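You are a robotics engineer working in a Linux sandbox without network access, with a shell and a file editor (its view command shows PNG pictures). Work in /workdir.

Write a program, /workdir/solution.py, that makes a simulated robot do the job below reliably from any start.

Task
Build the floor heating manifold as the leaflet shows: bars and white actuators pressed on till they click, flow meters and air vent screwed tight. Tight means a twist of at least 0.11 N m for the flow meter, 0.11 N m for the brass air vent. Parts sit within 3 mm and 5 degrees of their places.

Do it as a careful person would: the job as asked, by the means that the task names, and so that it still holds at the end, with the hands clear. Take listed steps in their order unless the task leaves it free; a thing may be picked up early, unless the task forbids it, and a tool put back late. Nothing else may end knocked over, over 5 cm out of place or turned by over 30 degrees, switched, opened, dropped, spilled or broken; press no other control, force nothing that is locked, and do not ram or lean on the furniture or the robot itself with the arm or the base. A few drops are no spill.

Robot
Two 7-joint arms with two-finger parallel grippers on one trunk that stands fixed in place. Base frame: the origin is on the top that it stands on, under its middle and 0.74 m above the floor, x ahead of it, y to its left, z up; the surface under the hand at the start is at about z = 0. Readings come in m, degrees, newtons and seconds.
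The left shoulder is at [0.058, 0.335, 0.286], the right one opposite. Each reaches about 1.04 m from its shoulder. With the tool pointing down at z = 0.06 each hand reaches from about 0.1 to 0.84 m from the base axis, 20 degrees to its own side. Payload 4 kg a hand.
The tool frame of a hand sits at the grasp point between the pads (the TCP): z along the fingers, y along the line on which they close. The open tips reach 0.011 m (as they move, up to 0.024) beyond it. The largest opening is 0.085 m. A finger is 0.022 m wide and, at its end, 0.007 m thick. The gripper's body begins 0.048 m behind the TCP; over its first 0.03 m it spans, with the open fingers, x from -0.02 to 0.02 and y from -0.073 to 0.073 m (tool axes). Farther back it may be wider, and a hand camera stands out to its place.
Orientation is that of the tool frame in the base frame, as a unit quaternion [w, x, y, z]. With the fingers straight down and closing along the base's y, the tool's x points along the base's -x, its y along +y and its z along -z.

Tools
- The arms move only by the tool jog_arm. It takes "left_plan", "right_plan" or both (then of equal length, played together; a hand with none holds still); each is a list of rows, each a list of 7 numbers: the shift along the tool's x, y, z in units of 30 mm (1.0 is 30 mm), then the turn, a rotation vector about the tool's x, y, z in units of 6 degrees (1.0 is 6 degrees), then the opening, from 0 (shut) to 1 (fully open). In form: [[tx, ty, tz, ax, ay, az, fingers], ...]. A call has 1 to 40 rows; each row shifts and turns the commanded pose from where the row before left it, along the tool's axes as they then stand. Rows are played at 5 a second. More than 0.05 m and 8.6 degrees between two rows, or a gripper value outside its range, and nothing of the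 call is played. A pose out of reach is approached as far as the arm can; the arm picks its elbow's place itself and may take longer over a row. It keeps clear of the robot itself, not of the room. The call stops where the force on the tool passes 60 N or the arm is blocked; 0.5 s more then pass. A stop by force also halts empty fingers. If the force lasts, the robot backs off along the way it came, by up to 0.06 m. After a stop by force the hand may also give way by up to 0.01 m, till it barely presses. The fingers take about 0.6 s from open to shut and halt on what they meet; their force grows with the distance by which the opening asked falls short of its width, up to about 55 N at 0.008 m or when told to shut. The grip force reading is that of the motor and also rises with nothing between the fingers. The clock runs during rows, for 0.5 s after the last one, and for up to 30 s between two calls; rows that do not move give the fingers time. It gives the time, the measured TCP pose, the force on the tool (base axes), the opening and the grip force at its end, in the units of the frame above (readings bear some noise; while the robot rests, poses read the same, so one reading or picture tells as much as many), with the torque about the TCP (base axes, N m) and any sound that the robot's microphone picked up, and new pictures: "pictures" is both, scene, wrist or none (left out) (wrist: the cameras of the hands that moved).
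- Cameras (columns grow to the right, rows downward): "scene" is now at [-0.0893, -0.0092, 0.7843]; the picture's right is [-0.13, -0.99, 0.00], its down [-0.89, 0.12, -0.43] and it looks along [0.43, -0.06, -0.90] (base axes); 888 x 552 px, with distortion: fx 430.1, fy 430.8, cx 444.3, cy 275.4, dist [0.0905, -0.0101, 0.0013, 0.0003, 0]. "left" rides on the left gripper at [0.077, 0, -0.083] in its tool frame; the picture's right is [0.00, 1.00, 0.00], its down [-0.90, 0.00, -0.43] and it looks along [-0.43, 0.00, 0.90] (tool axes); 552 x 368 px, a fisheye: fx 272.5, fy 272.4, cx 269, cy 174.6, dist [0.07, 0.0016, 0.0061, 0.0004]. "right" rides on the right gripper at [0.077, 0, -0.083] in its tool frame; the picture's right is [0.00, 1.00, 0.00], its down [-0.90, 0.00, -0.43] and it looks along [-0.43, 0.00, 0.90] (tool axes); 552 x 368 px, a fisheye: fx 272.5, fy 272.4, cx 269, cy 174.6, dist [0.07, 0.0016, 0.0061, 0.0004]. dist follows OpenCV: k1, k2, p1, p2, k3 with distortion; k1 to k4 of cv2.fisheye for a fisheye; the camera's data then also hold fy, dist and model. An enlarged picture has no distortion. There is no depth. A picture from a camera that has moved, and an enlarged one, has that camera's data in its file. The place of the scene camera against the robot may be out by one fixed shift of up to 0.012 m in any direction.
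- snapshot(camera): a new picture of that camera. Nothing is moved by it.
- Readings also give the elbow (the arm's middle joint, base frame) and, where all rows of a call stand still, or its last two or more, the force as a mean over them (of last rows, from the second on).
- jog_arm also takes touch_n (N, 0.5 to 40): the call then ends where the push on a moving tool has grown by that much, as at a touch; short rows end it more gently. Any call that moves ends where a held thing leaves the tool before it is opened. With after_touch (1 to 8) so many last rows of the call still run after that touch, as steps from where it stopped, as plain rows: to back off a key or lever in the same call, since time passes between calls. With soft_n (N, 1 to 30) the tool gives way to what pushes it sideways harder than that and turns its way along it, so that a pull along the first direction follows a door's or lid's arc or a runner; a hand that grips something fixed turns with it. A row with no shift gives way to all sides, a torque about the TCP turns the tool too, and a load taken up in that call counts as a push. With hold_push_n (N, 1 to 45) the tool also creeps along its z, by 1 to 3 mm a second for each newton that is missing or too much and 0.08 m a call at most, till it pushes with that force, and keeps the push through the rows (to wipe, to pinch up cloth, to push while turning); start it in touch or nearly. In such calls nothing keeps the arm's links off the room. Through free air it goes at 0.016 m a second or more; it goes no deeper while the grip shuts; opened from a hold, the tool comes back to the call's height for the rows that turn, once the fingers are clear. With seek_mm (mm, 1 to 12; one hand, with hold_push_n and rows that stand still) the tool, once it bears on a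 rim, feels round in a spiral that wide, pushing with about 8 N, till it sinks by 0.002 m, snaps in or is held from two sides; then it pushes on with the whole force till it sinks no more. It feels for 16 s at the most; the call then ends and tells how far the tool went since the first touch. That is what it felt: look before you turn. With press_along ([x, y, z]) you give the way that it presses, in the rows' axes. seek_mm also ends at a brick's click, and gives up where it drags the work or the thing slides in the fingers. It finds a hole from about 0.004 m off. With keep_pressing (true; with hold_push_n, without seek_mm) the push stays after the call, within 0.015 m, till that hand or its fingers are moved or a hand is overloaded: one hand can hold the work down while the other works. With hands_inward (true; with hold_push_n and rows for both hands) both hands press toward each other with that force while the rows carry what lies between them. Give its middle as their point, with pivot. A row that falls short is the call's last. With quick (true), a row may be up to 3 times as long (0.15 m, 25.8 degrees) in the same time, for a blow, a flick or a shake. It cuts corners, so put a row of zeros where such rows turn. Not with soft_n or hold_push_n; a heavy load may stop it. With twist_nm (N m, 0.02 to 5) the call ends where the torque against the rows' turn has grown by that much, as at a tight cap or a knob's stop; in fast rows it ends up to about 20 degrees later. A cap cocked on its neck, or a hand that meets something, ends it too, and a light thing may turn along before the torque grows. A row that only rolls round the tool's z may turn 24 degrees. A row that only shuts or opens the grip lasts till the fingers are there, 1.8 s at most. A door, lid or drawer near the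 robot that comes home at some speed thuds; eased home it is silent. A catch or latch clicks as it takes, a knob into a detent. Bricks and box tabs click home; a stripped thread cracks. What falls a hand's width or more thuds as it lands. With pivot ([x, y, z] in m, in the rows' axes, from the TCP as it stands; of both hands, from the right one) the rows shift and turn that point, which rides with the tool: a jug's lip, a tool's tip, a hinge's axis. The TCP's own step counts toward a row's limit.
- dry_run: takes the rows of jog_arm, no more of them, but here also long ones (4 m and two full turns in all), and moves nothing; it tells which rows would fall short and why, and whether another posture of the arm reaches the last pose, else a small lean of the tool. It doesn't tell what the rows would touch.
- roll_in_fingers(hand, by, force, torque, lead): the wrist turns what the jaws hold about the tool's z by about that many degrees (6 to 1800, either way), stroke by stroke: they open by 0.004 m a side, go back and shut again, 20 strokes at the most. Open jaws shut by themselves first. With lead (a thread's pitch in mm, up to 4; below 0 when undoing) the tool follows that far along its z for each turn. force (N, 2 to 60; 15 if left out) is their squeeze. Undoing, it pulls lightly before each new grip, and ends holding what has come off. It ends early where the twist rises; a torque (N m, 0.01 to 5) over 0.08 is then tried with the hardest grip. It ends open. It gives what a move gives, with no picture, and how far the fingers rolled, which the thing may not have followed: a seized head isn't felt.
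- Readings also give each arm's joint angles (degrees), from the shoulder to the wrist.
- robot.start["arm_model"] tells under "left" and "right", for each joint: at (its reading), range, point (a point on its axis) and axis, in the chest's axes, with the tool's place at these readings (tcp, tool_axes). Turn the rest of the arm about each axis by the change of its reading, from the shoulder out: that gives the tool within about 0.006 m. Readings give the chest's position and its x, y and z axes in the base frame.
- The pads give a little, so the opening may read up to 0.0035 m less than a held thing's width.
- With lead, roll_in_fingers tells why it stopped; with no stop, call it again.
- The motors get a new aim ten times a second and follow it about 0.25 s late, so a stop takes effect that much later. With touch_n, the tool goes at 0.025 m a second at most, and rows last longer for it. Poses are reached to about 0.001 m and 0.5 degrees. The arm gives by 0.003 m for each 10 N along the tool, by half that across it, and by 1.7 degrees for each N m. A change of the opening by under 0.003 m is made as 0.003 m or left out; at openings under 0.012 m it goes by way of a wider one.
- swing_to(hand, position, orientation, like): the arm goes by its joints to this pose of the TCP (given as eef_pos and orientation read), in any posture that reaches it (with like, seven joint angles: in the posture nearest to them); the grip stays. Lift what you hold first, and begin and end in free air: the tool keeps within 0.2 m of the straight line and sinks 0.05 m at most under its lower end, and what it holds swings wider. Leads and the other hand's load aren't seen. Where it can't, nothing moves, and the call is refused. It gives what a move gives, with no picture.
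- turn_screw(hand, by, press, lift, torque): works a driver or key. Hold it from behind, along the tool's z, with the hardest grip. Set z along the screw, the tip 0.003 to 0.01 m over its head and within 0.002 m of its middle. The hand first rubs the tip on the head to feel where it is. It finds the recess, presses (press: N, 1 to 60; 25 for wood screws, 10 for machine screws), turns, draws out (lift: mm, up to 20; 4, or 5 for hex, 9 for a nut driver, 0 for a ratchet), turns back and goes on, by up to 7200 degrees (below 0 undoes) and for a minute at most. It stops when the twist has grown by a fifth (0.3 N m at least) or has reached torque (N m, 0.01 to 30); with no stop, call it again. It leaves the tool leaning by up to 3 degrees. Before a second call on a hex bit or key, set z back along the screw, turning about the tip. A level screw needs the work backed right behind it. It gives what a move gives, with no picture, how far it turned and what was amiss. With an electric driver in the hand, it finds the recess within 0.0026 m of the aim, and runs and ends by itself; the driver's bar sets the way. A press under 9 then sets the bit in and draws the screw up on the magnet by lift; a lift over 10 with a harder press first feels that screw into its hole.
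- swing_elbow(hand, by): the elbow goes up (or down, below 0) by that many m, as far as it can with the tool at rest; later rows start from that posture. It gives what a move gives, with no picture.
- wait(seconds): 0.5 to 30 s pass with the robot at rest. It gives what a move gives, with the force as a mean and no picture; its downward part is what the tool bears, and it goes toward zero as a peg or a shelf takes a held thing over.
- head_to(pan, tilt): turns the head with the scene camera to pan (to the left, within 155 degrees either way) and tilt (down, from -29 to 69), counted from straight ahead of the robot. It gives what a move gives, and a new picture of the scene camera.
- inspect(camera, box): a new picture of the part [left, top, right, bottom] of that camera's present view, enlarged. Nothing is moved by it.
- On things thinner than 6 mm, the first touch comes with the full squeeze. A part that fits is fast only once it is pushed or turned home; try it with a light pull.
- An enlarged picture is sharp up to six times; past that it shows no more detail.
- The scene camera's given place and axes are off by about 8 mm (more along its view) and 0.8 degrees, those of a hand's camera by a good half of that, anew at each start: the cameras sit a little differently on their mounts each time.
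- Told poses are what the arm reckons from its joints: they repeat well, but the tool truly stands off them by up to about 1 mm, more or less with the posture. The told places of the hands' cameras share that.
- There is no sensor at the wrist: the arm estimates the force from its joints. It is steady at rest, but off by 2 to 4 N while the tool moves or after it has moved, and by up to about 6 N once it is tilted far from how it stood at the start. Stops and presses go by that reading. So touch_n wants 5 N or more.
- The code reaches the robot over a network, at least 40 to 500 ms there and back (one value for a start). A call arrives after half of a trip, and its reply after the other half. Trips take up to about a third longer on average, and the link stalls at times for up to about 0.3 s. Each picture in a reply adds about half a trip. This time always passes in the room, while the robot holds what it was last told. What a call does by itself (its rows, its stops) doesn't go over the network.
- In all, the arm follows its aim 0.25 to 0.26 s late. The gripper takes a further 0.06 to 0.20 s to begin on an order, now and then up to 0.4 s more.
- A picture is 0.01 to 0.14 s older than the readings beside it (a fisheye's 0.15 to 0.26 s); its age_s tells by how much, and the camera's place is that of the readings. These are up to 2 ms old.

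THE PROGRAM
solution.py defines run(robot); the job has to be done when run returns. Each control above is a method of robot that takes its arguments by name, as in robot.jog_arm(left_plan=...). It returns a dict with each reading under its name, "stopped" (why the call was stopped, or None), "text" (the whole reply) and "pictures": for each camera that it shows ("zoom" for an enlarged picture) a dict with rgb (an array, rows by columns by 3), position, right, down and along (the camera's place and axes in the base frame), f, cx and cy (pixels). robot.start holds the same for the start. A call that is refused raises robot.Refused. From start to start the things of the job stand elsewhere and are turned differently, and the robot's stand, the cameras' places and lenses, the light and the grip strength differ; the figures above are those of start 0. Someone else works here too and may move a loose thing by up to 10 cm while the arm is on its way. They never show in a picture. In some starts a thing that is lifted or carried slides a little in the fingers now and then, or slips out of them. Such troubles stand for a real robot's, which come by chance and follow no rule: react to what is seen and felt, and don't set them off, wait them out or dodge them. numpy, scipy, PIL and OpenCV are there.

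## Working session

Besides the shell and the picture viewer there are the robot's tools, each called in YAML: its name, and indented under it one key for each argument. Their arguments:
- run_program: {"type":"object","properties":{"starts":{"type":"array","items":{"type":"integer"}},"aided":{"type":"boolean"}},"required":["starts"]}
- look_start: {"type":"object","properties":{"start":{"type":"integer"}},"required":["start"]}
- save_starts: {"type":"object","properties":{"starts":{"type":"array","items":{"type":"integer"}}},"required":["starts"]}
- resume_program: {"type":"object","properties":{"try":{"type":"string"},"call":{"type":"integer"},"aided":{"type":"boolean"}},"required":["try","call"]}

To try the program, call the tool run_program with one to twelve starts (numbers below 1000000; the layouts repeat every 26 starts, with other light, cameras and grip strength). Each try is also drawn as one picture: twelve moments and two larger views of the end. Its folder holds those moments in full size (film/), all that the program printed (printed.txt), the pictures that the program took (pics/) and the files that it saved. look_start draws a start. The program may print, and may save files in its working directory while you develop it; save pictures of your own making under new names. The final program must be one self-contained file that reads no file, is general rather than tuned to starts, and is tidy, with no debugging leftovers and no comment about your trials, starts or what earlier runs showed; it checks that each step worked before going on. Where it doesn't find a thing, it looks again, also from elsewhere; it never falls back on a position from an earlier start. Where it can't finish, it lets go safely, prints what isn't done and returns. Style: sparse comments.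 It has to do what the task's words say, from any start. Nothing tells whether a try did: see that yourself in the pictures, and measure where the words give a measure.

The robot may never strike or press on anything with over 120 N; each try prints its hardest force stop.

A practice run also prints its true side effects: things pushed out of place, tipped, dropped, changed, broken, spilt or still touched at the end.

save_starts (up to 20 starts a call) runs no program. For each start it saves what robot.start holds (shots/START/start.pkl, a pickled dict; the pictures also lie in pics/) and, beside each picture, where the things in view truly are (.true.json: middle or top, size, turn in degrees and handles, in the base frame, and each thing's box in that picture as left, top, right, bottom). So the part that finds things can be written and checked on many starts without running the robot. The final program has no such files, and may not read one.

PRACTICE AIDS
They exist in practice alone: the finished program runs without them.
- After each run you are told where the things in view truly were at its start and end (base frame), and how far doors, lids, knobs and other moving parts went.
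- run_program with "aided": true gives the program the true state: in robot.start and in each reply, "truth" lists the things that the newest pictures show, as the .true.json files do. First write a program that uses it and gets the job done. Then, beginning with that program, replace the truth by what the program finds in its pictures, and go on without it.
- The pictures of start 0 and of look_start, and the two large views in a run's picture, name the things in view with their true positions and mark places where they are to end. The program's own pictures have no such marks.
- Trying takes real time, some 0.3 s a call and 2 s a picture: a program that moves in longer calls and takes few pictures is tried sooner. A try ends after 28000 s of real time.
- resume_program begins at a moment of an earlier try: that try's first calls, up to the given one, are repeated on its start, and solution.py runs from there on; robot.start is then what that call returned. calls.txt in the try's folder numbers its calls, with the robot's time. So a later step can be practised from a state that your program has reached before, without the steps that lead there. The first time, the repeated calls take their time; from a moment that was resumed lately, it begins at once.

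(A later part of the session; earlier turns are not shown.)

```bash
cd /workdir; cat dev/p1_geom.py dev/p2_arm.py dev/p3_shapes.py
```

```text
import copy
import functools
import itertools

import cv2
import numpy as np
from scipy.spatial.transform import Rotation

MM = 0.001
EX, EY, EZ = np.eye(3)


def unit(v):
    v = np.asarray(v, float)
    return v / np.maximum(np.linalg.norm(v, axis=-1, keepdims=True), 1e-12)


def rotation(vector):
    return cv2.Rodrigues(np.asarray(vector, float))[0]


def turn(axis, degrees):
    return rotation(unit(axis) * np.radians(degrees))


def pose(p=(0, 0, 0), R=None):
    T = np.eye(4)
    T[:3, 3] = p
    if R is not None:
        T[:3, :3] = R
    return T


def turned(axis, degrees):
    return pose(R=turn(axis, degrees))


def inverse(T):
    return pose(-T[:3, :3].T @ T[:3, 3], T[:3, :3].T)


def apply(T, X):
    return np.asarray(X, float) @ T[:3, :3].T + T[:3, 3]


def twist(v):
    return pose(v[:3], rotation(v[3:6]))


def rotvec(R):
    return Rotation.from_matrix(R[:3, :3]).as_rotvec()


def angle(a, b):
    return float(np.degrees(np.arccos(np.clip(unit(a) @ unit(b), -1, 1))))


def frame(z, y):
    z = unit(z)
    x = unit(np.cross(y, z))
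    return np.column_stack([x, np.cross(z, x), z])


def gap(A, B):
    return np.linalg.norm(A[:3, 3] - B[:3, 3]), np.degrees(np.linalg.norm(rotvec(A[:3, :3].T @ B[:3, :3])))


# ---------------------------------------------------------------- kinematics

def about(axis, radians):
    K = np.cross(np.eye(3), axis)
    s, c = np.sin(radians)[:, None, None], np.cos(radians)[:, None, None]
    return np.eye(3) + s * K + (1 - c) * (K @ K)


def zyz(R, branch):
    b = branch * np.arccos(np.clip(R[:, 2, 2], -1, 1))
    a = np.arctan2(branch * R[:, 1, 2], branch * R[:, 0, 2])
    rest = (about(EZ, a) @ about(EY, b)).transpose(0, 2, 1) @ R
    return np.column_stack([a, b, np.arctan2(rest[:, 1, 0], rest[:, 0, 0])])


class Arm:
    """Forward and inverse kinematics of one arm; joint angles in degrees, any number of postures at once."""

    def __init__(self, model, chest):
        self.lo, self.hi = np.array(model['range'], float).T
        self.points, self.axes = apply(chest, model['point']), unit(model['axis']) @ chest[:3, :3].T
        axes = np.array(model['tool_axes'], float)
        self.tool = chest @ pose(model['tcp'], frame(axes[2], axes[1]))
        points, axes, tool = self.chain(-np.array([model['at']], float))
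        self.points, self.axes, self.tool = points[0], axes[0], tool[0]
        self.signs = np.sign(self.axes[:, 1] + self.axes[:, 2])
        self.shoulder = np.array([*self.points[0, :2], self.points[1, 2]])
        heights = [*self.points[[1, 3, 5], 2], self.tool[2, 3]]
        self.upper, self.fore, self.hand = np.diff(heights)

    def chain(self, Q):
        Q = np.radians(Q)
        R, t = np.tile(np.eye(3), (len(Q), 1, 1)), np.zeros((len(Q), 3))
        points, axes = [], []
        for i in range(7):
            points.append(R @ self.points[i] + t)
            axes.append(R @ self.axes[i])
            R = R @ about(self.axes[i], Q[:, i])
            t = points[-1] - R @ self.points[i]
        T = np.tile(np.eye(4), (len(Q), 1, 1))
        T[:, :3, :3], T[:, :3, 3] = R, t
        return np.stack(points, 1), np.stack(axes, 1), T @ self.tool

    def fk(self, q):
        return self.chain(np.array([q], float))[2][0]

    def track(self, Q, goals, rounds=5):
        """Least joint motion from Q to the goal poses, and whether each got there."""
        goals = np.broadcast_to(goals, (len(Q), 4, 4))
        for _ in range(rounds + 1):
            points, axes, T = self.chain(Q)
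            spin = Rotation.from_matrix(goals[:, :3, :3] @ T[:, :3, :3].transpose(0, 2, 1)).as_rotvec()
            error = np.hstack([goals[:, :3, 3] - T[:, :3, 3], 0.3 * spin])
            J = np.concatenate([np.cross(axes, T[:, None, :3, 3] - points), 0.3 * axes], 2)
            step = J @ np.linalg.solve(J.transpose(0, 2, 1) @ J + 1e-5 * np.eye(6), error[..., None])
            Q = Q + np.clip(np.degrees(step[..., 0]), -15, 15)
        return Q, np.linalg.norm(error, axis=1) < 3e-4

    def room(self, Q):
        return np.minimum(Q - self.lo, self.hi - Q).min(-1)

    def postures(self, goals, swivels=(0, 12, -12, 25, -25, 42, -42, 60, -60)):
        """Postures that reach the goal poses: the index of the goal, the joint angles and a measure of strain."""
        goals = np.array(goals).reshape(-1, 4, 4)
        index, swivel, shoulder, wrist = (a.ravel() for a in np.meshgrid(
            np.arange(len(goals)), np.radians(swivels), (1, -1), (1, -1), indexing='ij'))
        reach = goals[index, :3, 3] - self.hand * goals[index, :3, 2] - self.shoulder
        d, u = np.linalg.norm(reach, axis=1), unit(reach)
        side = unit(np.cross(EZ, u))
        up = np.cos(swivel)[:, None] * np.cross(u, side) + np.sin(swivel)[:, None] * side
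        lift = np.arccos(np.clip((self.upper ** 2 + d * d - self.fore ** 2) / (2 * self.upper * d), -1, 1))
        bend = np.arccos(np.clip((d * d - self.upper ** 2 - self.fore ** 2) / (2 * self.upper * self.fore), -1, 1))
        z, y = np.cos(lift)[:, None] * u + np.sin(lift)[:, None] * up, np.cross(up, u)
        upper = np.stack([np.cross(y, z), y, z], 2)
        hand = (upper @ about(EY, bend)).transpose(0, 2, 1) @ goals[index, :3, :3] @ self.tool[:3, :3].T
        Q = np.degrees(np.column_stack([zyz(upper, shoulder), bend, zyz(hand, wrist)])) * self.signs
        keep = (bend > 0.2) & (self.room(Q) > -4) & (np.abs(Q[:, [0, 2]]) < 150).all(1)
        if not keep.any():
            return index[keep], Q[keep], swivel[keep]
        index, swivel = index[keep], swivel[keep]
        Q, reached = self.track(Q[keep], goals[index])
        strain = (np.degrees(swivel) / 45) ** 2 + (Q[:, 2] / 90) ** 2 + (Q[:, 4] / 130) ** 2 + 0.5 * (Q[:, 5] < 0)
        strain += (np.maximum(0, 1 - np.minimum(Q - self.lo, self.hi - Q) / 20) ** 2).sum(1)
        strain += np.maximum(0, 1 - np.abs(Q[:, 5]) / 20)
        keep = reached & (self.room(Q) > 2.5)
        return index[keep], Q[keep], strain[keep]

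    def joints(self, Q):
        """The foot, shoulder, elbow, wrist and flange of each posture, and the tool's pose."""
        points, _, T = self.chain(Q)
        foot = np.broadcast_to(self.shoulder * [1, 1, 0], (len(Q), 3))
        return np.stack([foot, points[:, 1], points[:, 3], points[:, 5], T[:, :3, 3] - 0.19 * T[:, :3, 2]], 1), T


# ---------------------------------------------------------------- shapes (sizes in mm)

RED, BLUE, BRASS, WOOD, WHITE, DARK, NONE, STEEL, GREY, GLASS, HOLE, ROBOT = range(12)
AXES = {'x': frame(EX, EY), 'y': frame(EY, EZ), 'z': np.eye(3)}


class Box:
    def __init__(self, colour, x, y, z, within=np.eye(4)):
        lo, hi = np.sort(np.array([x, y, z], float) * MM).T
        self.colour, self.T, self.half = colour, within @ pose((lo + hi) / 2), (hi - lo) / 2
        self.size = np.linalg.norm(self.half)

    def hit(self, o, d):
        d = np.where(np.abs(d) < 1e-12, 1e-12, d)
        a, b = (-self.half - o) / d, (self.half - o) / d
        near, far = np.minimum(a, b).max(1), np.maximum(a, b).min(1)
        return np.where((near < far) & (near > 0), near, np.inf)

    def distance(self, X):
        out = np.abs(X) - self.half
        return np.linalg.norm(np.maximum(out, 0), axis=1) + np.minimum(out.max(1), 0)

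    def skin(self, step):
        grid = np.meshgrid(*(np.linspace(-1, 1, int(np.ceil(2 * h / step)) + 1) for h in self.half))
        P = np.stack(grid, -1).reshape(-1, 3)
        return P[np.abs(P).max(1) == 1] * self.half

    def edges(self, eye, step):
        points, tangents = [], []
        for k in range(3):
            n = int(round(2 * self.half[k] / step + 0.2))
            for a, b in itertools.product((-1, 1), repeat=2):
                P = np.empty((n, 3))
                P[:, k], P[:, k - 1], P[:, k - 2] = (2 * np.arange(n) + 1) / max(n, 1) - 1, a, b
                points.append(P * self.half)
                tangents.append(np.tile(np.eye(3)[k], (n, 1)))
        return np.vstack(points), np.vstack(tangents)


class Round:
    """A cylinder, or a cone if it is given two radii."""

    def __init__(self, colour, radius, span, at=(0, 0, 0), axis='z', within=np.eye(4)):
        self.colour = colour
        self.T = within @ pose(np.array(at) * MM, AXES[axis]) @ pose(EZ * np.mean(span) * MM)
        self.ends = np.broadcast_to(radius, 2) * MM
        self.radius, self.half = self.ends.mean(), (span[1] - span[0]) * MM / 2
        self.slope = (self.ends[1] - self.radius) / self.half
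        self.size = np.hypot(self.ends.max(), self.half)

    def hit(self, o, d):
        k = self.slope
        r = self.radius + k * o[2]
        a = d[:, 0] ** 2 + d[:, 1] ** 2 - (k * d[:, 2]) ** 2
        b = o[0] * d[:, 0] + o[1] * d[:, 1] - k * r * d[:, 2]
        disc = b * b - a * (o[0] ** 2 + o[1] ** 2 - r * r)
        t = (-b - np.sqrt(np.maximum(disc, 0))) / np.where(np.abs(a) < 1e-12, 1e-12, a)
        best = np.where((disc > 0) & (t > 0) & (np.abs(o[2] + t * d[:, 2]) <= self.half), t, np.inf)
        for z, r in zip((-self.half, self.half), self.ends):
            t = (z - o[2]) / np.where(np.abs(d[:, 2]) < 1e-12, 1e-12, d[:, 2])
            inside = (o[0] + t * d[:, 0]) ** 2 + (o[1] + t * d[:, 1]) ** 2 < r * r
            best = np.where(inside & (t > 0), np.minimum(t, best), best)
        return best

    def distance(self, X):
        side, end = np.hypot(X[:, 0], X[:, 1]) - self.ends.max(), np.abs(X[:, 2]) - self.half
        return np.hypot(np.maximum(side, 0), np.maximum(end, 0)) + np.minimum(np.maximum(side, end), 0)

    def ring(self, z, step):
        r = self.radius + self.slope * z
        a = np.linspace(0, 2 * np.pi, max(8, int(2 * np.pi * r / step)), endpoint=False)
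        return np.column_stack([r * np.cos(a), r * np.sin(a), np.full(len(a), z)])

    def skin(self, step):
        return np.vstack([self.ring(z, step) for z in np.linspace(-self.half, self.half, int(2 * self.half / step) + 2)])

    def edges(self, eye, step):
        points = [self.ring(z, step) for z in (-self.half, self.half)]
        tangents = [unit(np.cross(EZ, P)) for P in points]
        c = (self.radius + self.slope * eye[2]) / max(np.hypot(eye[0], eye[1]), 1e-9)
        n = max(1, int(round(2 * self.half / step)))
        z = ((2 * np.arange(n)[:, None] + 1) / n - 1) * self.half
        for a in np.arctan2(eye[1], eye[0]) + np.array([-1, 1]) * np.arccos(np.clip(c, -1, 1)):
            out = np.array([np.cos(a), np.sin(a), 0])
            points.append(self.radius * out + z * (self.slope * out + EZ))
            tangents.append(np.tile(unit(self.slope * out + EZ), (n, 1)))
        return np.vstack(points), np.vstack(tangents)


def skin(solids, step):
    return np.vstack([apply(solid.T, solid.skin(step)) for solid in solids])


def moved(solids, T):
    copies = [copy.copy(solid) for solid in solids]
    for solid in copies:
        solid.T = T @ solid.T
    return copies


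def cast(bodies, eye, rays):
    """Distance and colour of what each ray meets first; bodies are pairs of solids and a pose."""
    depth, colour = np.full(len(rays), np.inf), np.full(len(rays), NONE)
    for solids, T in bodies:
        for solid in solids:
            S = T @ solid.T
            to = S[:3, 3] - eye
            near = np.flatnonzero(to @ to - np.maximum(rays @ to, 0) ** 2 < solid.size ** 2)
            if len(near):
                t = solid.hit(-to @ S[:3, :3], rays[near] @ S[:3, :3])
                first = t < depth[near]
                depth[near[first]], colour[near[first]] = t[first], solid.colour
    return depth, colour


def outline(solids, T, eye, step, others=()):
    """Visible points where the colour changes: their places, the directions across, and the colours on both sides."""
    points, tangents = [], []
    for solid in solids:
        S = T @ solid.T
        P, D = solid.edges(apply(inverse(S), eye), step)
        points.append(apply(S, P))
        tangents.append(D @ S[:3, :3].T)
    P = np.vstack(points)
    across = unit(np.cross(P - eye, np.vstack(tangents)))
    rays = unit(P + np.array([0, 0.25, -0.25])[:, None, None] * MM * across - eye).reshape(-1, 3)
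    depth, colour = (a.reshape(3, -1) for a in cast([(solids, T)], eye, rays))
    reach = np.linalg.norm(P - eye, axis=1)
    keep = (depth[0] > reach - 1.2 * MM) & (colour[1] != colour[2]) & (P[:, 2] > 1.5 * MM)
    if others:
        rays = unit(P + np.array([1.5, -1.5])[:, None, None] * MM * across - eye).reshape(-1, 3)
        keep &= cast(others, eye, rays)[0].reshape(2, -1).min(0) > reach
    return P[keep], across[keep], colour[1:, keep]


class Kind:
    """A sort of thing: its solids, the ways it can rest on a flat top, and where its telling colours sit."""

    def __init__(self, name, solids, rests, spots, area, step, widths=(0, 0), spins=False):
        self.name, self.solids, self.area, self.spins = name, solids, area, spins
        self.step, self.width, self.top_width = np.array([step, *widths]) * MM
        self.skin = skin(solids, max(self.step, 6 * MM))
        self.middle = (self.skin.min(0) + self.skin.max(0)) / 2
        self.size = np.linalg.norm(self.skin - self.middle, axis=1).max()
        self.spots = [(colour, np.array(at) * MM) for colour, at in spots]
        self.rests = [pose(-EZ * apply(T, skin(solids, 4 * MM))[:, 2].min()) @ T for T in rests]


def board_solids():
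    solids = [Box(WOOD, (-95, 95), (-150, 150), (0, 12))]
    for y in (-79, 79):
        solids.append(Box(STEEL, (-88, 88), (y - 7, y + 7), (12, 15)))
    for x, colour in ((47, RED), (-47, BLUE)):
        for y in (-50, 0, 50):
            solids += [Round(BRASS, 14, (12, 30), (x, y, 0)), Round(HOLE, 11.25, (30, 30.05), (x, y, 0))]
        for y in ((-86.3, -71.7), (71.7, 86.3)):
            solids += [Box(colour, (x - 20.3, x + 20.3), y, (15, 33)), Box(colour, (x - 20.3, x - 16), y, (33, 54)),
                       Box(colour, (x + 16, x + 20.3), y, (33, 54))]
    return solids


def bar_kind(name, colour, tops):
    span = (-89, 119)
    solids = [Box(STEEL, span, (-15, 15), (-12, 12)), Box(STEEL, span, (-12, 12), (-15, 15)), *tops,
              *(Round(STEEL, 3, span, (0, y, z), 'x') for y in (-12, 12) for z in (-12, 12)),
              *(Round(BRASS, 10.5, (-29, -15), (x, 0, 0)) for x in (-50, 0, 50)),
              Round(BRASS, 12, (-129, -89), axis='x'), Round(colour, 5.3, (-20, 20), (-109, 0, 26), 'y')]
    rests = [turned(EX, 80), turned(EX, -80), np.eye(4)]
    return Kind(name, solids, rests, [(colour, (-109, 0, 26))], 350, 5, (30, 30))


def small_kind(name, solids, tilt, spot, area, widths):
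    return Kind(name, solids, [turned(EY, tilt), np.eye(4)], [spot], area, 2.5, widths, spins=True)


LEAN = turned(EY, 28)
BOARD = Kind('board', board_solids(), [np.eye(4)], [(BLUE, (-47, y, 38)) for y in (-79, 79)], 800, 6)
LEAFLET = Kind('leaflet', [Box(WHITE, (0, 2), (-210, 210), (0, 297), LEAN), Box(WOOD, (-0.2, 0), (-197, -57), (15, 110), LEAN)],
               [np.eye(4)], [(WOOD, apply(LEAN, [0, -127, 62]))], 7000, 10)
RED_BAR = bar_kind('red bar', RED, [Round(BRASS, 7.6 if x < 100 else 8, (15, 22.4), (x, 0, 0)) for x in (-50, 0, 50, 100)])
BLUE_BAR = bar_kind('blue bar', BLUE, [Round(GREY, 12, (15, 23), (x, 0, 0)) for x in (-50, 0, 50)])
METER = small_kind('flow meter', [Round(HOLE, 8.2, (0.25, 0.3)), Round(BRASS, 11.8, (0.3, 10)), Round(RED, 12.2, (10, 23.8)),
                                  Round(GLASS, 7.95, (23.8, 56.5)), Round(GLASS, (7.95, 6.5), (56.5, 57.8))], 97.5, (RED, (0, 0, 17)), 350, (25, 16))
VENT = small_kind('air vent', [Round(BRASS, 11.25, (0, 10)), Round(BRASS, (11.25, 14.4), (10, 12)), Round(BRASS, 14.4, (12, 41)),
                               Round(BRASS, 15.3, (41, 46)), Round(DARK, 5, (46, 55))], 88, (BRASS, (0, 0, 25)), 1100, (28.8, 30.8))
ACTUATOR = small_kind('actuator', [Round(DARK, 18, (0, 12.5)), Round(WHITE, (18, 20), (12.5, 14.5)), Round(WHITE, 20, (14.5, 44)),
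                                   Round(WHITE, (20, 16), (44, 48)), Round(BLUE, 10, (48, 52))], 90, (WHITE, (0, 0, 30)), 1200, (40, 40))
PARTS = (RED_BAR, BLUE_BAR, METER, VENT, ACTUATOR)


def tips(width):
    """How far the finger tips reach beyond the TCP at this opening."""
    return np.sqrt(0.05715 ** 2 - (width / 2 - 0.0049) ** 2) - 0.03205


@functools.lru_cache(None)
def hand_solids(width_mm):
    w, tip = width_mm / 2, tips(width_mm * MM) / MM
    solids = [Box(ROBOT, (-20, 20), (-30, 30), (-70, -48)), Box(ROBOT, (-21, 21), (-70, 70), (-98, -70)),
              Round(ROBOT, 38, (-190, -98)), Box(ROBOT, (62, 101), (-15, 15), (-116, -79)),
              Box(ROBOT, (35, 83), (-47, 47), (-163, -137)), Box(ROBOT, (-56, -30), (-22, 22), (-121, -79))]
    for s in (-1, 1):
        solids += [Box(ROBOT, (-11, 11), (s * w, s * (w + 7)), (tip - 38, tip)),
                   Box(ROBOT, (-8, 8), (s * (w + 7), s * (w + 14)), (tip - 40, tip - 5)),
                   Box(ROBOT, (-19, 19), (s * w, s * (w + 14)), (-52, tip - 39)),
                   Box(ROBOT, (-14, 14), (s * (w + 14), s * (w + 36)), (tip - 60, tip - 41)),
                   Box(ROBOT, (-14, 14), (s * min(w + 25, 50), s * max(w + 36, 68)), (-72, tip - 58))]
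    return solids


def limb(a, b, radius):
    return Round(ROBOT, radius, (-0.7 * radius, np.linalg.norm(b - a) / MM + 0.7 * radius), within=pose(a, frame(b - a, [0.3, 1, 0.1])))


def mast_solids(pan):
    spin = turned(EZ, pan)
    return [Round(ROBOT, 48, (0, 90)), Box(ROBOT, (-100, 80), (-32, 32), (85, 115), spin),
            limb(*apply(spin, [[0, 0, 0.11], [-0.11, 0, 0.55]]), 26)]
```

```bash
cd /workdir; cat dev/p4_vision.py dev/hook.py dev/fake.py dev/lib.py
```

```text
# ---------------------------------------------------------------- pictures

def ramp(x, zero, one):
    return np.clip((x - zero) / (one - zero), 0, 1)


def sample(image, uv):
    flat = uv.reshape(len(uv), -1, 2).astype(np.float32)
    values = cv2.remap(image, flat, None, cv2.INTER_LINEAR, borderMode=cv2.BORDER_REPLICATE)
    return values.reshape(*uv.shape[:-1], *image.shape[2:])


class View:
    """One picture with its lens and its pose, and how much each pixel looks like each telling colour."""

    def __init__(self, picture, correction=np.eye(4), robot=()):
        self.told = pose(picture['position'], frame(picture['along'], picture['down']))
        self.T = self.told @ correction
        self.f = np.array([picture['f'], picture.get('fy', picture['f'])])
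        self.centre = np.array([picture['cx'], picture['cy']])
        self.model, self.dist, self.robot = picture.get('model'), picture.get('dist'), list(robot)
        rgb = cv2.GaussianBlur(np.asarray(picture['rgb'], np.float32), (0, 0), 0.7)
        self.shape = rgb.shape[:2]
        few = rgb[::4, ::4].reshape(-1, 3)
        plain = few[(few.min(1) > 0.7 * few.max(1)) & (few.max(1) > 50)]
        self.rgb = rgb / (np.median(plain, 0) if len(plain) else np.full(3, 128, np.float32))
        self.log = np.log(self.rgb + 0.25)
        hue, saturation, value = cv2.split(cv2.cvtColor(self.rgb, cv2.COLOR_RGB2HSV))
        saturation *= value / (value + 0.04)
        grey = ramp(saturation, 0.25, 0.15)
        light = self.rgb.mean(2)
        small = cv2.resize(np.where((grey > 0.5) & (light > 0.5), light, 1), None, fx=1 / 8, fy=1 / 8, interpolation=cv2.INTER_AREA)
        window = 2 * int(min(self.f[0] / 60, 60)) + 1
        around = cv2.medianBlur(np.clip(small * 100, 0, 255).astype(np.uint8), window)
        light = light / cv2.resize(around.astype(np.float32) / 100, self.shape[::-1])

        def tint(middle, spread, least):
            return ramp(np.abs((hue - middle + 180) % 360 - 180), spread + 8, spread) * ramp(saturation, least - 0.15, least)

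        yellow = tint(42, 14, 0.38)
        self.colours = np.stack([tint(358, 10, 0.5), tint(218, 18, 0.45), yellow, yellow, grey * ramp(light, 1.06, 1.22),
                                 ramp(saturation, 0.45, 0.3) * ramp(light, 0.85, 0.6), 0 * grey])
        self.saturation = saturation

    @property
    def eye(self):
        return self.T[:3, 3]

    def bend(self, x):
        r2 = (x * x).sum(-1, keepdims=True)
        if self.model == 'fisheye':
            r = np.sqrt(r2) + 1e-12
            t = np.arctan(r)
            return x / r * t * np.polyval([*self.dist[::-1], 1], t * t)
        if self.model:
            k1, k2, p1, p2, k3 = self.dist
            a, b, r2 = x[..., :1], x[..., 1:], np.minimum(r2, 3)
            skew = np.concatenate([2 * p1 * a * b + p2 * (r2 + 2 * a * a), p1 * (r2 + 2 * b * b) + 2 * p2 * a * b], -1)
            return x * np.polyval([k3, k2, k1, 1], r2) + skew
        return x

    def project(self, X, T=None):
        c = apply(inverse(self.T if T is None else T), X)
        return self.bend(c[..., :2] / np.maximum(c[..., 2:], 1e-3)) * self.f + self.centre

    def rays(self, uv):
        seen = (np.asarray(uv, float) - self.centre) / self.f
        x = seen.copy()
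        for _ in range(25 if self.model else 0):
            x += seen - self.bend(x)
        return unit(np.concatenate([x, np.ones_like(x[..., :1])], -1) @ self.T[:3, :3].T)

    def at_height(self, uv, z):
        rays = self.rays(uv)
        return self.eye + rays * (z - self.eye[2]) / np.minimum(rays[..., 2:], -1e-3)

    def shows(self, uv, margin=2):
        return (uv > margin).all(-1) & (uv < np.array(self.shape[::-1]) - margin - 1).all(-1)

    def pixel(self, point):
        """The width of a pixel at that point, in m."""
        return np.linalg.norm(point - self.eye) / self.f[0]

    def normals(self, P, across):
        uv = self.project(P)
        along = unit(self.project(P + 1e-4 * np.cross(across, unit(P - self.eye))) - uv)
        normal = along[:, ::-1] * [1, -1]
        return uv, normal * np.sign(((self.project(P + 1e-4 * across) - uv) * normal).sum(1, keepdims=True))

    def cover(self, bodies, grow):
        mask = np.zeros(self.shape, np.uint8)
        for solids, T in bodies:
            for solid in solids:
                S = T @ solid.T
                P = solid.skin(max(solid.size / 4, 5 * MM))
                P = apply(S, P + grow * np.sign(P))
                P = P[unit(P - self.eye) @ self.T[:3, 2] > 0.3]
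                if len(P) > 2:
                    cv2.fillConvexPoly(mask, cv2.convexHull(np.round(self.project(P)).astype(np.int32)), 1)
        return mask > 0

    def contrast(self, uv, normal, sides, depth):
        """For each outline point: how well the colours on its two sides match, and its telling colours."""
        first, second = np.minimum(sides, NONE)
        like = np.where(first == WOOD, BRASS, first) == np.where(second == WOOD, BRASS, second)
        H, W = self.shape
        step = (normal * depth).reshape(len(uv), *[1] * (uv.ndim - 2), 2)
        a, b = (np.clip(np.round(uv + s * step), 0, [W - 1, H - 1]).astype(int) for s in (1, -1))
        a, b = (p[..., 1] * W + p[..., 0] for p in (a, b))
        maps = self.colours.reshape(len(self.colours), -1)
        first, second = (c.reshape(len(uv), *[1] * (uv.ndim - 2)) for c in (first, second))
        match = np.stack([maps[first, a] - maps[first, b], maps[second, b] - maps[second, a]])
        return match, np.where(like, NONE, np.stack([first.ravel(), second.ravel()]))

    def slope(self, uv, normal, width):
        step = (normal * width).reshape(len(uv), *[1] * (uv.ndim - 2), 2)
        return np.linalg.norm(sample(self.log, uv + step) - sample(self.log, uv - step), axis=-1)


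def judge(view, P, across, sides, shifts, depth):
    """How well the picture bears out an outline at each of the shifts (pixels), from 0 to 1."""
    uv, normal = view.normals(P, across)
    seen = view.shows(uv + shifts.mean(0))
    if seen.sum() < 12:
        return np.zeros(len(shifts))
    uv, normal = uv[seen, None] + shifts, normal[seen]
    depth = max(1.0, depth / view.pixel(P.mean(0)))
    match, colours = view.contrast(uv, normal, sides[:, seen], depth)
    edge = view.slope(uv, normal, depth) - 0.5 * view.slope(uv, normal[:, ::-1] * [1, -1], depth)
    score, weight = 6 * ramp(edge, 0.03, 0.2).mean(0), 6
    for colour in range(NONE):
        mine = colours == colour
        if mine.any():
            share = min(np.sqrt(mine.sum()), 5) * (0.5 if colour == DARK else 1)
            score, weight = score + share * match[mine].mean(0), weight + share
    return score / weight * min(1, seen.mean() + 0.3)


def search(view, kind, poses, offsets, depth, others=(), colour=None, best=3):
    """The best few of the poses, each tried at all the offsets."""
    found = []
    for T in poses:
        middle = apply(T, kind.middle)
        marks = outline(kind.solids, T, view.eye, kind.step * 1.5, others)
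        if len(marks[0]) > 12 and (colour is None or (marks[2] == colour).any()):
            scores = judge(view, *marks, view.project(middle + offsets) - view.project(middle), depth)
            found.append((scores.max(), pose(offsets[scores.argmax()]) @ T))
    found.sort(key=lambda item: -item[0])
    picks = []
    for score, T in found:
        if len(picks) < best and all(apart(kind, T, other) > 0.3 * kind.size for _, other in picks):
            picks.append((score, T))
    return picks


def apart(kind, A, B):
    """How far the thing's points lie apart at two poses; a round part may spin about its axis."""
    P = np.array([[0, 0, 0], 2 * kind.middle * EZ]) if kind.spins else kind.skin[::9]
    return np.linalg.norm(apply(A, P) - apply(B, P), axis=1).max()


def find_edges(view, kind, T, reach, others):
    P, across, sides = outline(kind.solids, T, view.eye, kind.step * 0.6, [*view.robot, *others])
    uv, normal = view.normals(P, across)
    seen = view.shows(uv, 4)
    if not seen.any():
        return P[seen], uv[seen], normal[seen]
    P, uv, normal, sides = P[seen], uv[seen], normal[seen], sides[:, seen]
    pixel = view.pixel(P.mean(0))
    reach, width = max(reach / pixel, 1.5), max(0.7, reach / pixel / 12)
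    offsets = np.linspace(-reach, reach, 2 * int(2 * reach / width) + 1)
    line = uv[:, None] + offsets[:, None] * normal[:, None]
    along = 2 * width * normal[:, None, ::-1] * [1, -1]
    slope = sum(view.slope(line + k * along, normal, width) for k in (-1, 0, 1)) / 3
    match, _ = view.contrast(line, normal, sides, max(1.5, MM / pixel))
    peak = (slope[:, 1:-1] >= slope[:, :-2]) & (slope[:, 1:-1] > slope[:, 2:]) & (slope[:, 1:-1] > 0.025)
    merit = np.sqrt(slope) * np.exp(1.2 * match.sum(0) - (offsets / reach) ** 2)
    rows, k = np.arange(len(P)), (merit[:, 1:-1] * peak).argmax(1) + 1
    a, b, c = (slope[rows, k + i] for i in (-1, 0, 1))
    offset = offsets[k] + (offsets[1] - offsets[0]) * (c - a) / np.maximum(2 * (2 * b - a - c), 1e-9)
    good = peak.any(1)
    return P[good], (uv + offset[:, None] * normal)[good], normal[good]


def fit(views, kind, T, freedom, reaches, others=(), axes=np.eye(3), lens=np.zeros(6)):
    """Moves the thing till its outline lies on the edges in the views. freedom and lens give the likely size (mm, degrees)
    of the corrections to its pose and to the camera's. The views' poses are corrected in place."""
    spread = np.concatenate([freedom, lens]) * np.tile(np.repeat([MM, np.radians(1)], 3), 2)
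    free = np.flatnonzero(spread)
    centre, cameras, x = pose(apply(T, kind.middle), axes), [view.T for view in views], np.zeros(12)

    def placed(x):
        return centre @ twist(x[:6]) @ inverse(centre) @ T

    for reach in reaches:
        rows, weights, limits = [], [], []
        for view, camera in zip(views, cameras):
            P, uv, normal = find_edges(view, kind, placed(x), reach * MM, others)
            if len(P) < 6:
                continue
            own, pixel = apply(inverse(placed(x)), P), view.pixel(P.mean(0))
            trials = [x, *(x + 0.01 * spread * np.eye(12)[free])]
            misses = np.array([((view.project(apply(placed(y), own), camera @ twist(y[6:])) - uv) * normal).sum(1) for y in trials])
            noise = max(0.25 * MM / pixel, 0.4)
            rows.append(np.vstack([misses[0], (misses[1:] - misses[0]) / 0.01]).T / noise)
            weights.append(np.full(len(P), min(1, 40 / len(P))))
            limits.append(np.full(len(P), max(1, reach * MM / pixel / noise / 4)))
        if not rows:
            break
        rows, weights, limits = np.vstack(rows), np.concatenate(weights), np.concatenate(limits)
        miss, J, step = rows[:, 0], rows[:, 1:], np.zeros(len(free))
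        for _ in range(6):
            w = weights / (limits ** 2 + (miss + J @ step) ** 2)
            step = -np.linalg.solve(J.T @ (w[:, None] * J) + np.eye(len(free)), J.T @ (w * miss) + x[free] / spread[free])
        x[free] += step * spread[free]
        for view, camera in zip(views, cameras):
            view.T = camera @ twist(x[6:])
    return placed(x)


def rate(view, kind, T, others=()):
    """How well the view bears out the thing at this pose, and the share of its outline that can be seen."""
    marks = outline(kind.solids, T, view.eye, kind.step * 0.6, [*view.robot, *others])
    whole = len(outline(kind.solids, T, view.eye, kind.step * 0.6)[0])
    if len(marks[0]) < 12:
        return 0.0, 0.0
    return judge(view, *marks, np.zeros((1, 2)), 1.6 * MM)[0], view.shows(view.project(marks[0])).sum() / whole


def blobs(view, colour, height, area, hidden):
    """Patches of that colour and about that area (mm squared) over the table, the likeliest first."""
    mask = ((view.colours[colour] > 0.5) & ~hidden).astype(np.uint8)
    _, _, stats, middles = cv2.connectedComponentsWithStats(cv2.morphologyEx(mask, cv2.MORPH_CLOSE, np.ones((3, 3))))
    points = view.at_height(middles, height)
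    size = stats[:, 4] * (np.linalg.norm(points - view.eye, axis=1) / view.f[0] / MM) ** 2 / area
    keep = (size > 0.2) & (size < 3) & (np.abs(points[:, 0] - 0.3) < 0.42) & (np.abs(points[:, 1]) < 0.85)
    keep[0] = False
    return middles[keep][np.argsort(np.abs(np.log(size[keep])))]


def grid(reach, step, a=EX, b=EY):
    k = np.arange(-reach, reach + step / 2, step) * MM
    return (k[:, None, None] * a + k[None, :, None] * b).reshape(-1, 3)


def recognise(view, kind, colour, spot, uv, level=0.0):
    """The best resting pose of that kind with its telling spot at that pixel, and its score."""
    slack = max(2.5 * MM, kind.size / 25)
    poses = []
    for rest in kind.rests:
        upright = kind.spins and rest[2, 2] > 0.9
        for yaw in [0] if upright else np.linspace(0, 360, int(2.2 * kind.size / slack) + 1, endpoint=False):
            T = pose(EZ * level) @ turned(EZ, yaw) @ rest
            at = apply(T, spot)
            poses.append(pose(view.at_height(uv, at[2]) - at) @ T)
    best = 0.0, None
    for score, T in search(view, kind, poses, grid(3 * slack / MM, slack / MM), slack, colour=colour):
        if score > 0.15:
            T = fit([view], kind, T, [10, 10, 0, 0, 0, 10], slack / MM * np.array([2.5, 2, 1.2, 0.7]))
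            best = max(best, (rate(view, kind, T)[0], T), key=lambda item: item[0])
    return best


def left_edge(view):
    """The y of the table's left edge, the nearest long line that runs straight ahead; None if there is none."""
    x, y = np.meshgrid(np.arange(-0.05, 0.68, 0.005), np.arange(0.33, 0.85, 0.002))
    hidden = view.cover(view.robot, 8 * MM)
    steps = []
    for slant in np.radians([-1.5, -0.75, 0, 0.75, 1.5]):
        uv = view.project(np.stack([x, y + slant * (x - 0.3), 0 * x], -1))
        seen = view.shows(uv) & (sample(hidden.astype(np.float32), uv) == 0)
        colour, seen = sample(view.log, uv), seen[6:] & seen[:-6]
        change = colour[6:] - colour[:-6]
        change = np.concatenate([change[..., 1:2], 3 * (change[..., :1] - change[..., 2:])], -1)
        steps.append([np.linalg.norm(np.median(row[ok], 0)) if ok.sum() > 40 else 0 for row, ok in zip(change, seen)])
    steps = np.max(steps, 0)
    if steps.max() < 0.04:
        return None
    first = np.argmax(steps > max(0.04, 0.4 * steps.max()))
    return y[3 + first + steps[first:first + 8].argmax(), 0]


# ---- dev hook
import pickle, time, traceback, os
np.set_printoptions(suppress=True, precision=1, linewidth=220)
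_NAMES = {'red manifold bar': RED_BAR, 'blue manifold bar': BLUE_BAR, 'flow meter': METER, 'valve actuator': ACTUATOR, 'brass air vent': VENT}
_REC, _TRUTH, _JOB = [], [[]], []
def _pack(r):
    r = dict(r)
    if r.get('pictures'):
        r['pictures'] = {c: {**p, 'rgb': cv2.imencode('.png', np.asarray(p['rgb']), [cv2.IMWRITE_PNG_COMPRESSION, 1])[1]} for c, p in r['pictures'].items()}
    return r
class _Spy:
    def __init__(s, robot):
        s.robot, s.start, s.Refused = robot, robot.start, robot.Refused
        _REC.append(('start', {}, _pack(robot.start)))
    def __getattr__(s, name):
        def f(**k):
            try: r = getattr(s.robot, name)(**k)
            except s.Refused as e:
                _REC.append((name, k, str(e))); print(f'      [{len(_REC)-1}] refused', name, str(e)[:100]); raise
            _REC.append((name, k, _pack(r)))
            if r.get('pictures') and 'truth' in r: _TRUTH[0] = r['truth']
            odd = [l[:170] for l in r.get('text', '').split('\n') if l.startswith(('stopped', 'heard', 'fingers rolled')) or 'leant' in l or 'out of reach' in l or 'left the' in l]
            if odd: print(f'      [{len(_REC)-1}]', name, *odd)
            return r
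        return f
def _err(kind, T):
    m = apply(T, kind.middle if kind.spins else [-.005, 0, .001])
    c = [t for t in _TRUTH[0] if _NAMES.get(t['name']) is kind]
    if not c: return ''
    t = min(c, key=lambda t: np.linalg.norm(t['centre'] - m))
    return f"err {(m - t['centre']) * 1000} tilt {angle(T[:3, 2], EZ):.1f}/{t['tilt']}"
def _wrap(cls, name, after):
    f = getattr(cls, name)
    def g(self, *a, **k):
        t = time.process_time()
        try: r = f(self, *a, **k)
        except Trouble as e:
            print(f'  [{len(_REC)-1}] {name} FAILED {e}'); raise
        text = after(self, r, *a, **k)
        if text is not None: print(f"  [{len(_REC)-1}] {self.link.state.get('time_s', 0):.0f}s cpu {time.process_time()-t:.1f} {name} {text}")
        return r
    setattr(cls, name, g)
def _held(h): return f'{h.side} w {h.width*1000:.1f} p {h.held[:3,3]*1000} axis {np.degrees(h.held[:3,2] if h.kind.spins else h.held[:3,0])}' if h.kind else 'empty'
_wrap(Bench, 'observe', lambda s, r, v: ''.join(f"\n        {t.kind.name} {t.score:.2f} {'close' if t.close else ''} {t.middle*1000} {_err(t.kind, t.T)}" for t in s.loose if v.pixel(np.array([.3,0,0])) > 1.5*MM and v.eye[2] > .7 or np.linalg.norm(t.middle[:2] - v.at_height(np.array(v.shape[::-1])/2, 0)[:2]) < .15))
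_wrap(Bench, 'survey_room', lambda s, r, v: f'edge {s.edge} board {None if s.board is None else s.board[:3,3]*1000} leaflet {None if s.leaflet is None else s.leaflet[:3,3]*1000}')
_wrap(Bench, 'calibrate', lambda s, r, h, d: f'{h.side} {h.correction[:3,3]*1000} {np.degrees(rotvec(h.correction))*10}/10 board {s.board[:3,3]*1000} {np.degrees(rotvec(s.board))[2]:.2f}')
_wrap(Bench, 'set_up', lambda s, r: f'scene {s.scene_correction[:3,3]*1000} {np.degrees(rotvec(s.scene_correction))}')
_wrap(Bench, 'travel', lambda s, r, h, w: f'{h.side} {h.T[:3,3]*1000} z {h.T[:3,2]*10} q {h.q.round()} cost {w[0][0]:.2f} n {len(w)}' if os.path.exists('/workdir/dev/verbose') else None)
_wrap(Job, 'approach', lambda s, r, h, t, g, v: f'{t.kind.name} {_err(t.kind, t.T)} F {h.reading("wrist_force")}')
_wrap(Job, 'grip', lambda s, r, t, roll=0: _held(r))
_wrap(Job, 'check_held', lambda s, r, h, more=(): f'{_held(h)} score {rate(r, h.kind, h.T @ h.held)[0]:.2f} {_err(h.kind, h.T @ h.held)}')
_wrap(Job, 'hand_over', lambda s, r, h: r and f'{_held(r)} at {r.T[:3,3]*1000}')
_wrap(Job, 'put_down', lambda s, r, h: f'{h.T[:3,3]*1000}')
_wrap(Job, 'refit_board', lambda s, r, *a: f'{(r[:3,3]-s.board[:3,3])*1000}')
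_wrap(Job, 'set_on', lambda s, r, h, seat: f'{h.side} over seat {((h.T @ h.held)[:3,3]-r[:3,3])*1000} F {h.reading("wrist_force")} q {h.q.round()}')
_wrap(Job, 'press', lambda s, r, h: f'z {(h.T @ h.held)[2,3]*1000:.1f}')
_wrap(Job, 'start_thread', lambda s, r, h, t: f'{(h.T[:3,3]-t[:3,3])*1000} q {h.q.round()}')
_wrap(Job, 'tighten', lambda s, r, h, k: f'{h.T[:3,3]*1000} q {h.q.round()}')
_wrap(Job, 'on_seat', lambda s, r, h, kind, seat: 'NONE' if r is None else f'off {(apply(r,kind.middle)-apply(s.board@seat,kind.middle))*1000} tilt {angle(r[:3,2],EZ):.1f} nominal {_err(kind, s.board @ seat)}')
_wrap(Job, 'build', lambda s, r, kind, seat: f'======== {kind.name} DONE')
_run = run
def run(robot):
    t = time.time()
    try: _run(_Spy(robot))
    except Exception:
        traceback.print_exc(file=__import__('sys').stdout)
    finally:
        print(f'calls {len(_REC)-1} cpu {time.process_time():.0f} wall {time.time()-t:.0f}')
        if type(robot).__name__ != 'Replay': pickle.dump(_REC, open('rec.pkl', 'wb'))
# kinematic stand-in for the robot: catches plain errors and planning failures; vision is replaced by the layout's truth
import sys,pickle,json,time
src=''.join(open(f'/workdir/dev/{f}.py').read() for f in 'p1_geom p2_arm p3_shapes p4_vision p5_plan p6_robot p7_job'.split())
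exec(compile(src,'/workdir/solution.py','exec'))
np.set_printoptions(suppress=True,precision=1,linewidth=200)
NAMES={'red manifold bar':RED_BAR,'blue manifold bar':BLUE_BAR,'flow meter':METER,'valve actuator':ACTUATOR,'brass air vent':VENT}

class Refused(Exception): pass
class Fake:
    Refused=Refused
    def __init__(s,i):
        s.start=pickle.load(open(f'/workdir/shots/{i}/start.pkl','rb'));s.st={k:v for k,v in s.start.items() if k!='pictures'}
        s.arm={h:Arm(s.start['arm_model'][h],pose(s.start['chest position'])) for h in('left','right')};s.n=0;s.expect=0;s.deg=0
    def put(s,h,q):
        T=s.arm[h].fk(q);s.st.update({h+'_joint angles':q,h+'_eef_pos':T[:3,3],h+'_orientation':np.roll(Rotation.from_matrix(T[:3,:3]).as_quat(),1)})
    def reply(s,**k): s.n+=1;return {**s.st,'stopped':None,**k}
    def swing_to(s,hand,position,orientation,like):
        s.deg+=np.abs(np.array(like)-s.st[hand+'_joint angles']).max();s.put(hand,np.array(like));return s.reply()
    def head_to(s,pan,tilt): s.st['head pan, tilt']=[pan,tilt];return s.reply()
    def jog_arm(s,left_plan=None,right_plan=None,**o):
        h='left' if left_plan else 'right';rows=left_plan or right_plan;a=s.arm[h];q=np.array([s.st[h+'_joint angles']],float);T=a.fk(q[0]);stop=None
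        for r in rows:
            assert np.linalg.norm(r[:3])*.03<=.05 and np.linalg.norm(r[3:6])*6<=8.6 and 0<=r[6]<=1,r
            T=T@pose(np.array(r[:3])*.03,rotation(np.radians(np.array(r[3:6])*6)));q,ok=a.track(q,T)
            if a.room(q)[0]<0: print('      JOINT LIMIT',h,q.round());stop='limit';break
        s.put(h,q[0]);s.st[h+'_wrist_force']=[0,0,0];g=rows[-1][6]*.085
        if g>0 or s.expect: s.st[h+'_grip_width']=g or s.expect;s.expect=0
        return s.reply(heard='snap',stopped=stop)
    def roll_in_fingers(s,**k): return s.reply(**{'fingers rolled':620,'stopped':'torque asked for'})
def layout(i):
    F,th,e=pickle.load(open(f'/workdir/tmp/lay{i}.pkl','rb'));L=[]
    for t in th:
        k=NAMES.get(t['name'])
        if k:
            T=turned(EZ,t['yaw']+180*(k in(VENT,ACTUATOR)))@k.rests[(0 if t['tilt']>40 else -1)]
            m=apply(T,k.middle if k.spins else [-.005,0,.001]);T=pose([*(t['centre']-m)[:2],0])@T;L.append(Thing(k,T,1,True))
    t=([t for t in th if 'leaf' in t['name']]+[dict(centre=[.58,e-.625,0],yaw=-90)])[0];lf=pose([*t['centre'][:2],0],turn(EZ,t['yaw']+90))@pose([-.0965,0,0])
    B=[T for n,T in F if n=='board'][0];d=[];w=[]
    for n,T in F:
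        k=[k for k in PARTS if k.name==n]
        if k:
            m=apply(T,k[0].middle);x=min((t.middle-m for t in L if t.kind is k[0]),key=np.linalg.norm)
            if np.linalg.norm(x)<.03: d.append(x);w.append(1/(.01+np.linalg.norm(m-B[:3,3])**2))
    return e,pose((B[:3,3]+np.average(d,0,w))*[1,1,0]),lf,L
class Dry(Job):
    def view(s,*a): return None
    def survey_room(s,v): s.edge,s.board,s.leaflet,s.loose=s.lay
    def set_up(s):
        s.edge=s.lay[0]
        for hand in s.hands: hand.line(shifted(hand.T,max(0,.41-hand.T[2,3])*EZ))
        for hand in s.hands: s.park(hand)
        s.link.call('head_to',pan=0,tilt=62);s.survey_room(0)
        for hand in s.hands:
            for heading in (0,90,180,270): s.go_and_see(apply(s.board,BOARD.middle),.33,[hand],20,heading)
    def find(s,kind):
        ts=[t for t in s.loose if t.kind is kind]
        if not ts: raise KeyError
        t=max(ts,key=lambda t:t.score+s.random.random());s.go_and_see(t.middle,.2+kind.size);return t
    def check_held(s,*a): pass
    def approach(s,hand,thing,grasp,vias):
        for via in vias: hand.line(shifted(thing.T@grasp,via));hand.trail.append(hand.T)
    def refit_board(s,*a): return s.board
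    def on_seat(s,*a): return None
    def height(s,*a): return 0
_take=Hand.take
def take(s,kind,held,width):
    s.link.robot.expect=width;_take(s,kind,held,width)
    print(f'    {s.side} takes {kind.name} at',s.T[:3,3]*1000,'tilt %.0f'%angle(s.T[:3,2],-EZ),'held',held[:3,3]*1000,'%.0f'%angle(held[:3,2],-EZ),s.q.round())
Hand.take=take
_travel=Bench.travel
def travel(s,hand,ways):
    try: return _travel(s,hand,ways)
    except Trouble:
        m=s.mover(hand);print('   PROBLEM travel from',sys._getframe(1).f_code.co_name,hand.side,'n',len(ways),'q',hand.q.round(),'gap',m.arm_gap(np.array([hand.q]))*1000,m.tool_gap(hand.T[None])*1000,'other',s.other(hand).T[:3,3]*1000,s.other(hand).T[:3,2],s.other(hand).q.round(),[(q.round(),m.gap(np.array([q]))*1000) for _,_,q in ways[:2]]);raise
Bench.travel=travel
if __name__=='__main__':
  for i in map(int,sys.argv[1:]):
    t0=time.time();r=Fake(i);job=Dry(r);job.lay=layout(i);print('layout',i,'edge %.2f'%job.lay[0])
    if not job.persist('PROBLEM setup',job.set_up,3): continue
    for kind,seat_ in STEPS:
        try:
            if not job.persist('PROBLEM '+kind.name,functools.partial(job.build,kind,seat_),3): print('FAILED');job.fitted.append((kind,seat_))
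        except KeyError: print('    missing',kind.name);job.fitted.append((kind,seat_))
    print('  calls',r.n,'swing s %.0f'%(r.deg/22),'time %.0f'%(time.time()-t0))
import pickle,json,time,sys,os,glob
for _f in ('p1_geom','p2_arm','p3_shapes','p4_vision','p5_plan'):
    if os.path.exists(f'/workdir/dev/{_f}.py'): exec(compile(open(f'/workdir/dev/{_f}.py').read(),_f,'exec'))
np.set_printoptions(suppress=True,precision=2,linewidth=200)
def draw(view,bodies,rgb,scale=1,col=(0,255,0),im=None,step=.002):
    if im is None: im=cv2.resize(np.ascontiguousarray(rgb[:,:,::-1]),None,fx=scale,fy=scale,interpolation=cv2.INTER_CUBIC)
    for solids,T in bodies:
        P=outline(solids,T,view.eye,step)[0]
        P=P[(P-view.eye)@view.T[:3,2]>0.01]
        for p in view.project(P):
            if abs(p).max()<5000: cv2.circle(im,tuple(np.round((p+.5)*scale-.5).astype(int)),0,col,-1)
    return im
def mont(ims,cols,out='/workdir/tmp/m.png'):
    h=max(i.shape[0] for i in ims); w=max(i.shape[1] for i in ims)
    M=np.zeros(((len(ims)+cols-1)//cols*h,cols*w,3),np.uint8)
    for k,i in enumerate(ims): M[k//cols*h:k//cols*h+i.shape[0],k%cols*w:k%cols*w+i.shape[1]]=i
    cv2.imwrite(out,M)
def classes(v):
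    c=v.colours;im=np.full((*v.shape,3),110.)
    for k,col in ((RED,(0,0,255)),(BLUE,(255,80,0)),(BRASS,(0,220,255)),(WHITE,(255,255,255)),(DARK,(0,0,0))):
        im=im*(1-c[k][...,None])+c[k][...,None]*np.array(col)
    return im.astype(np.uint8)
```

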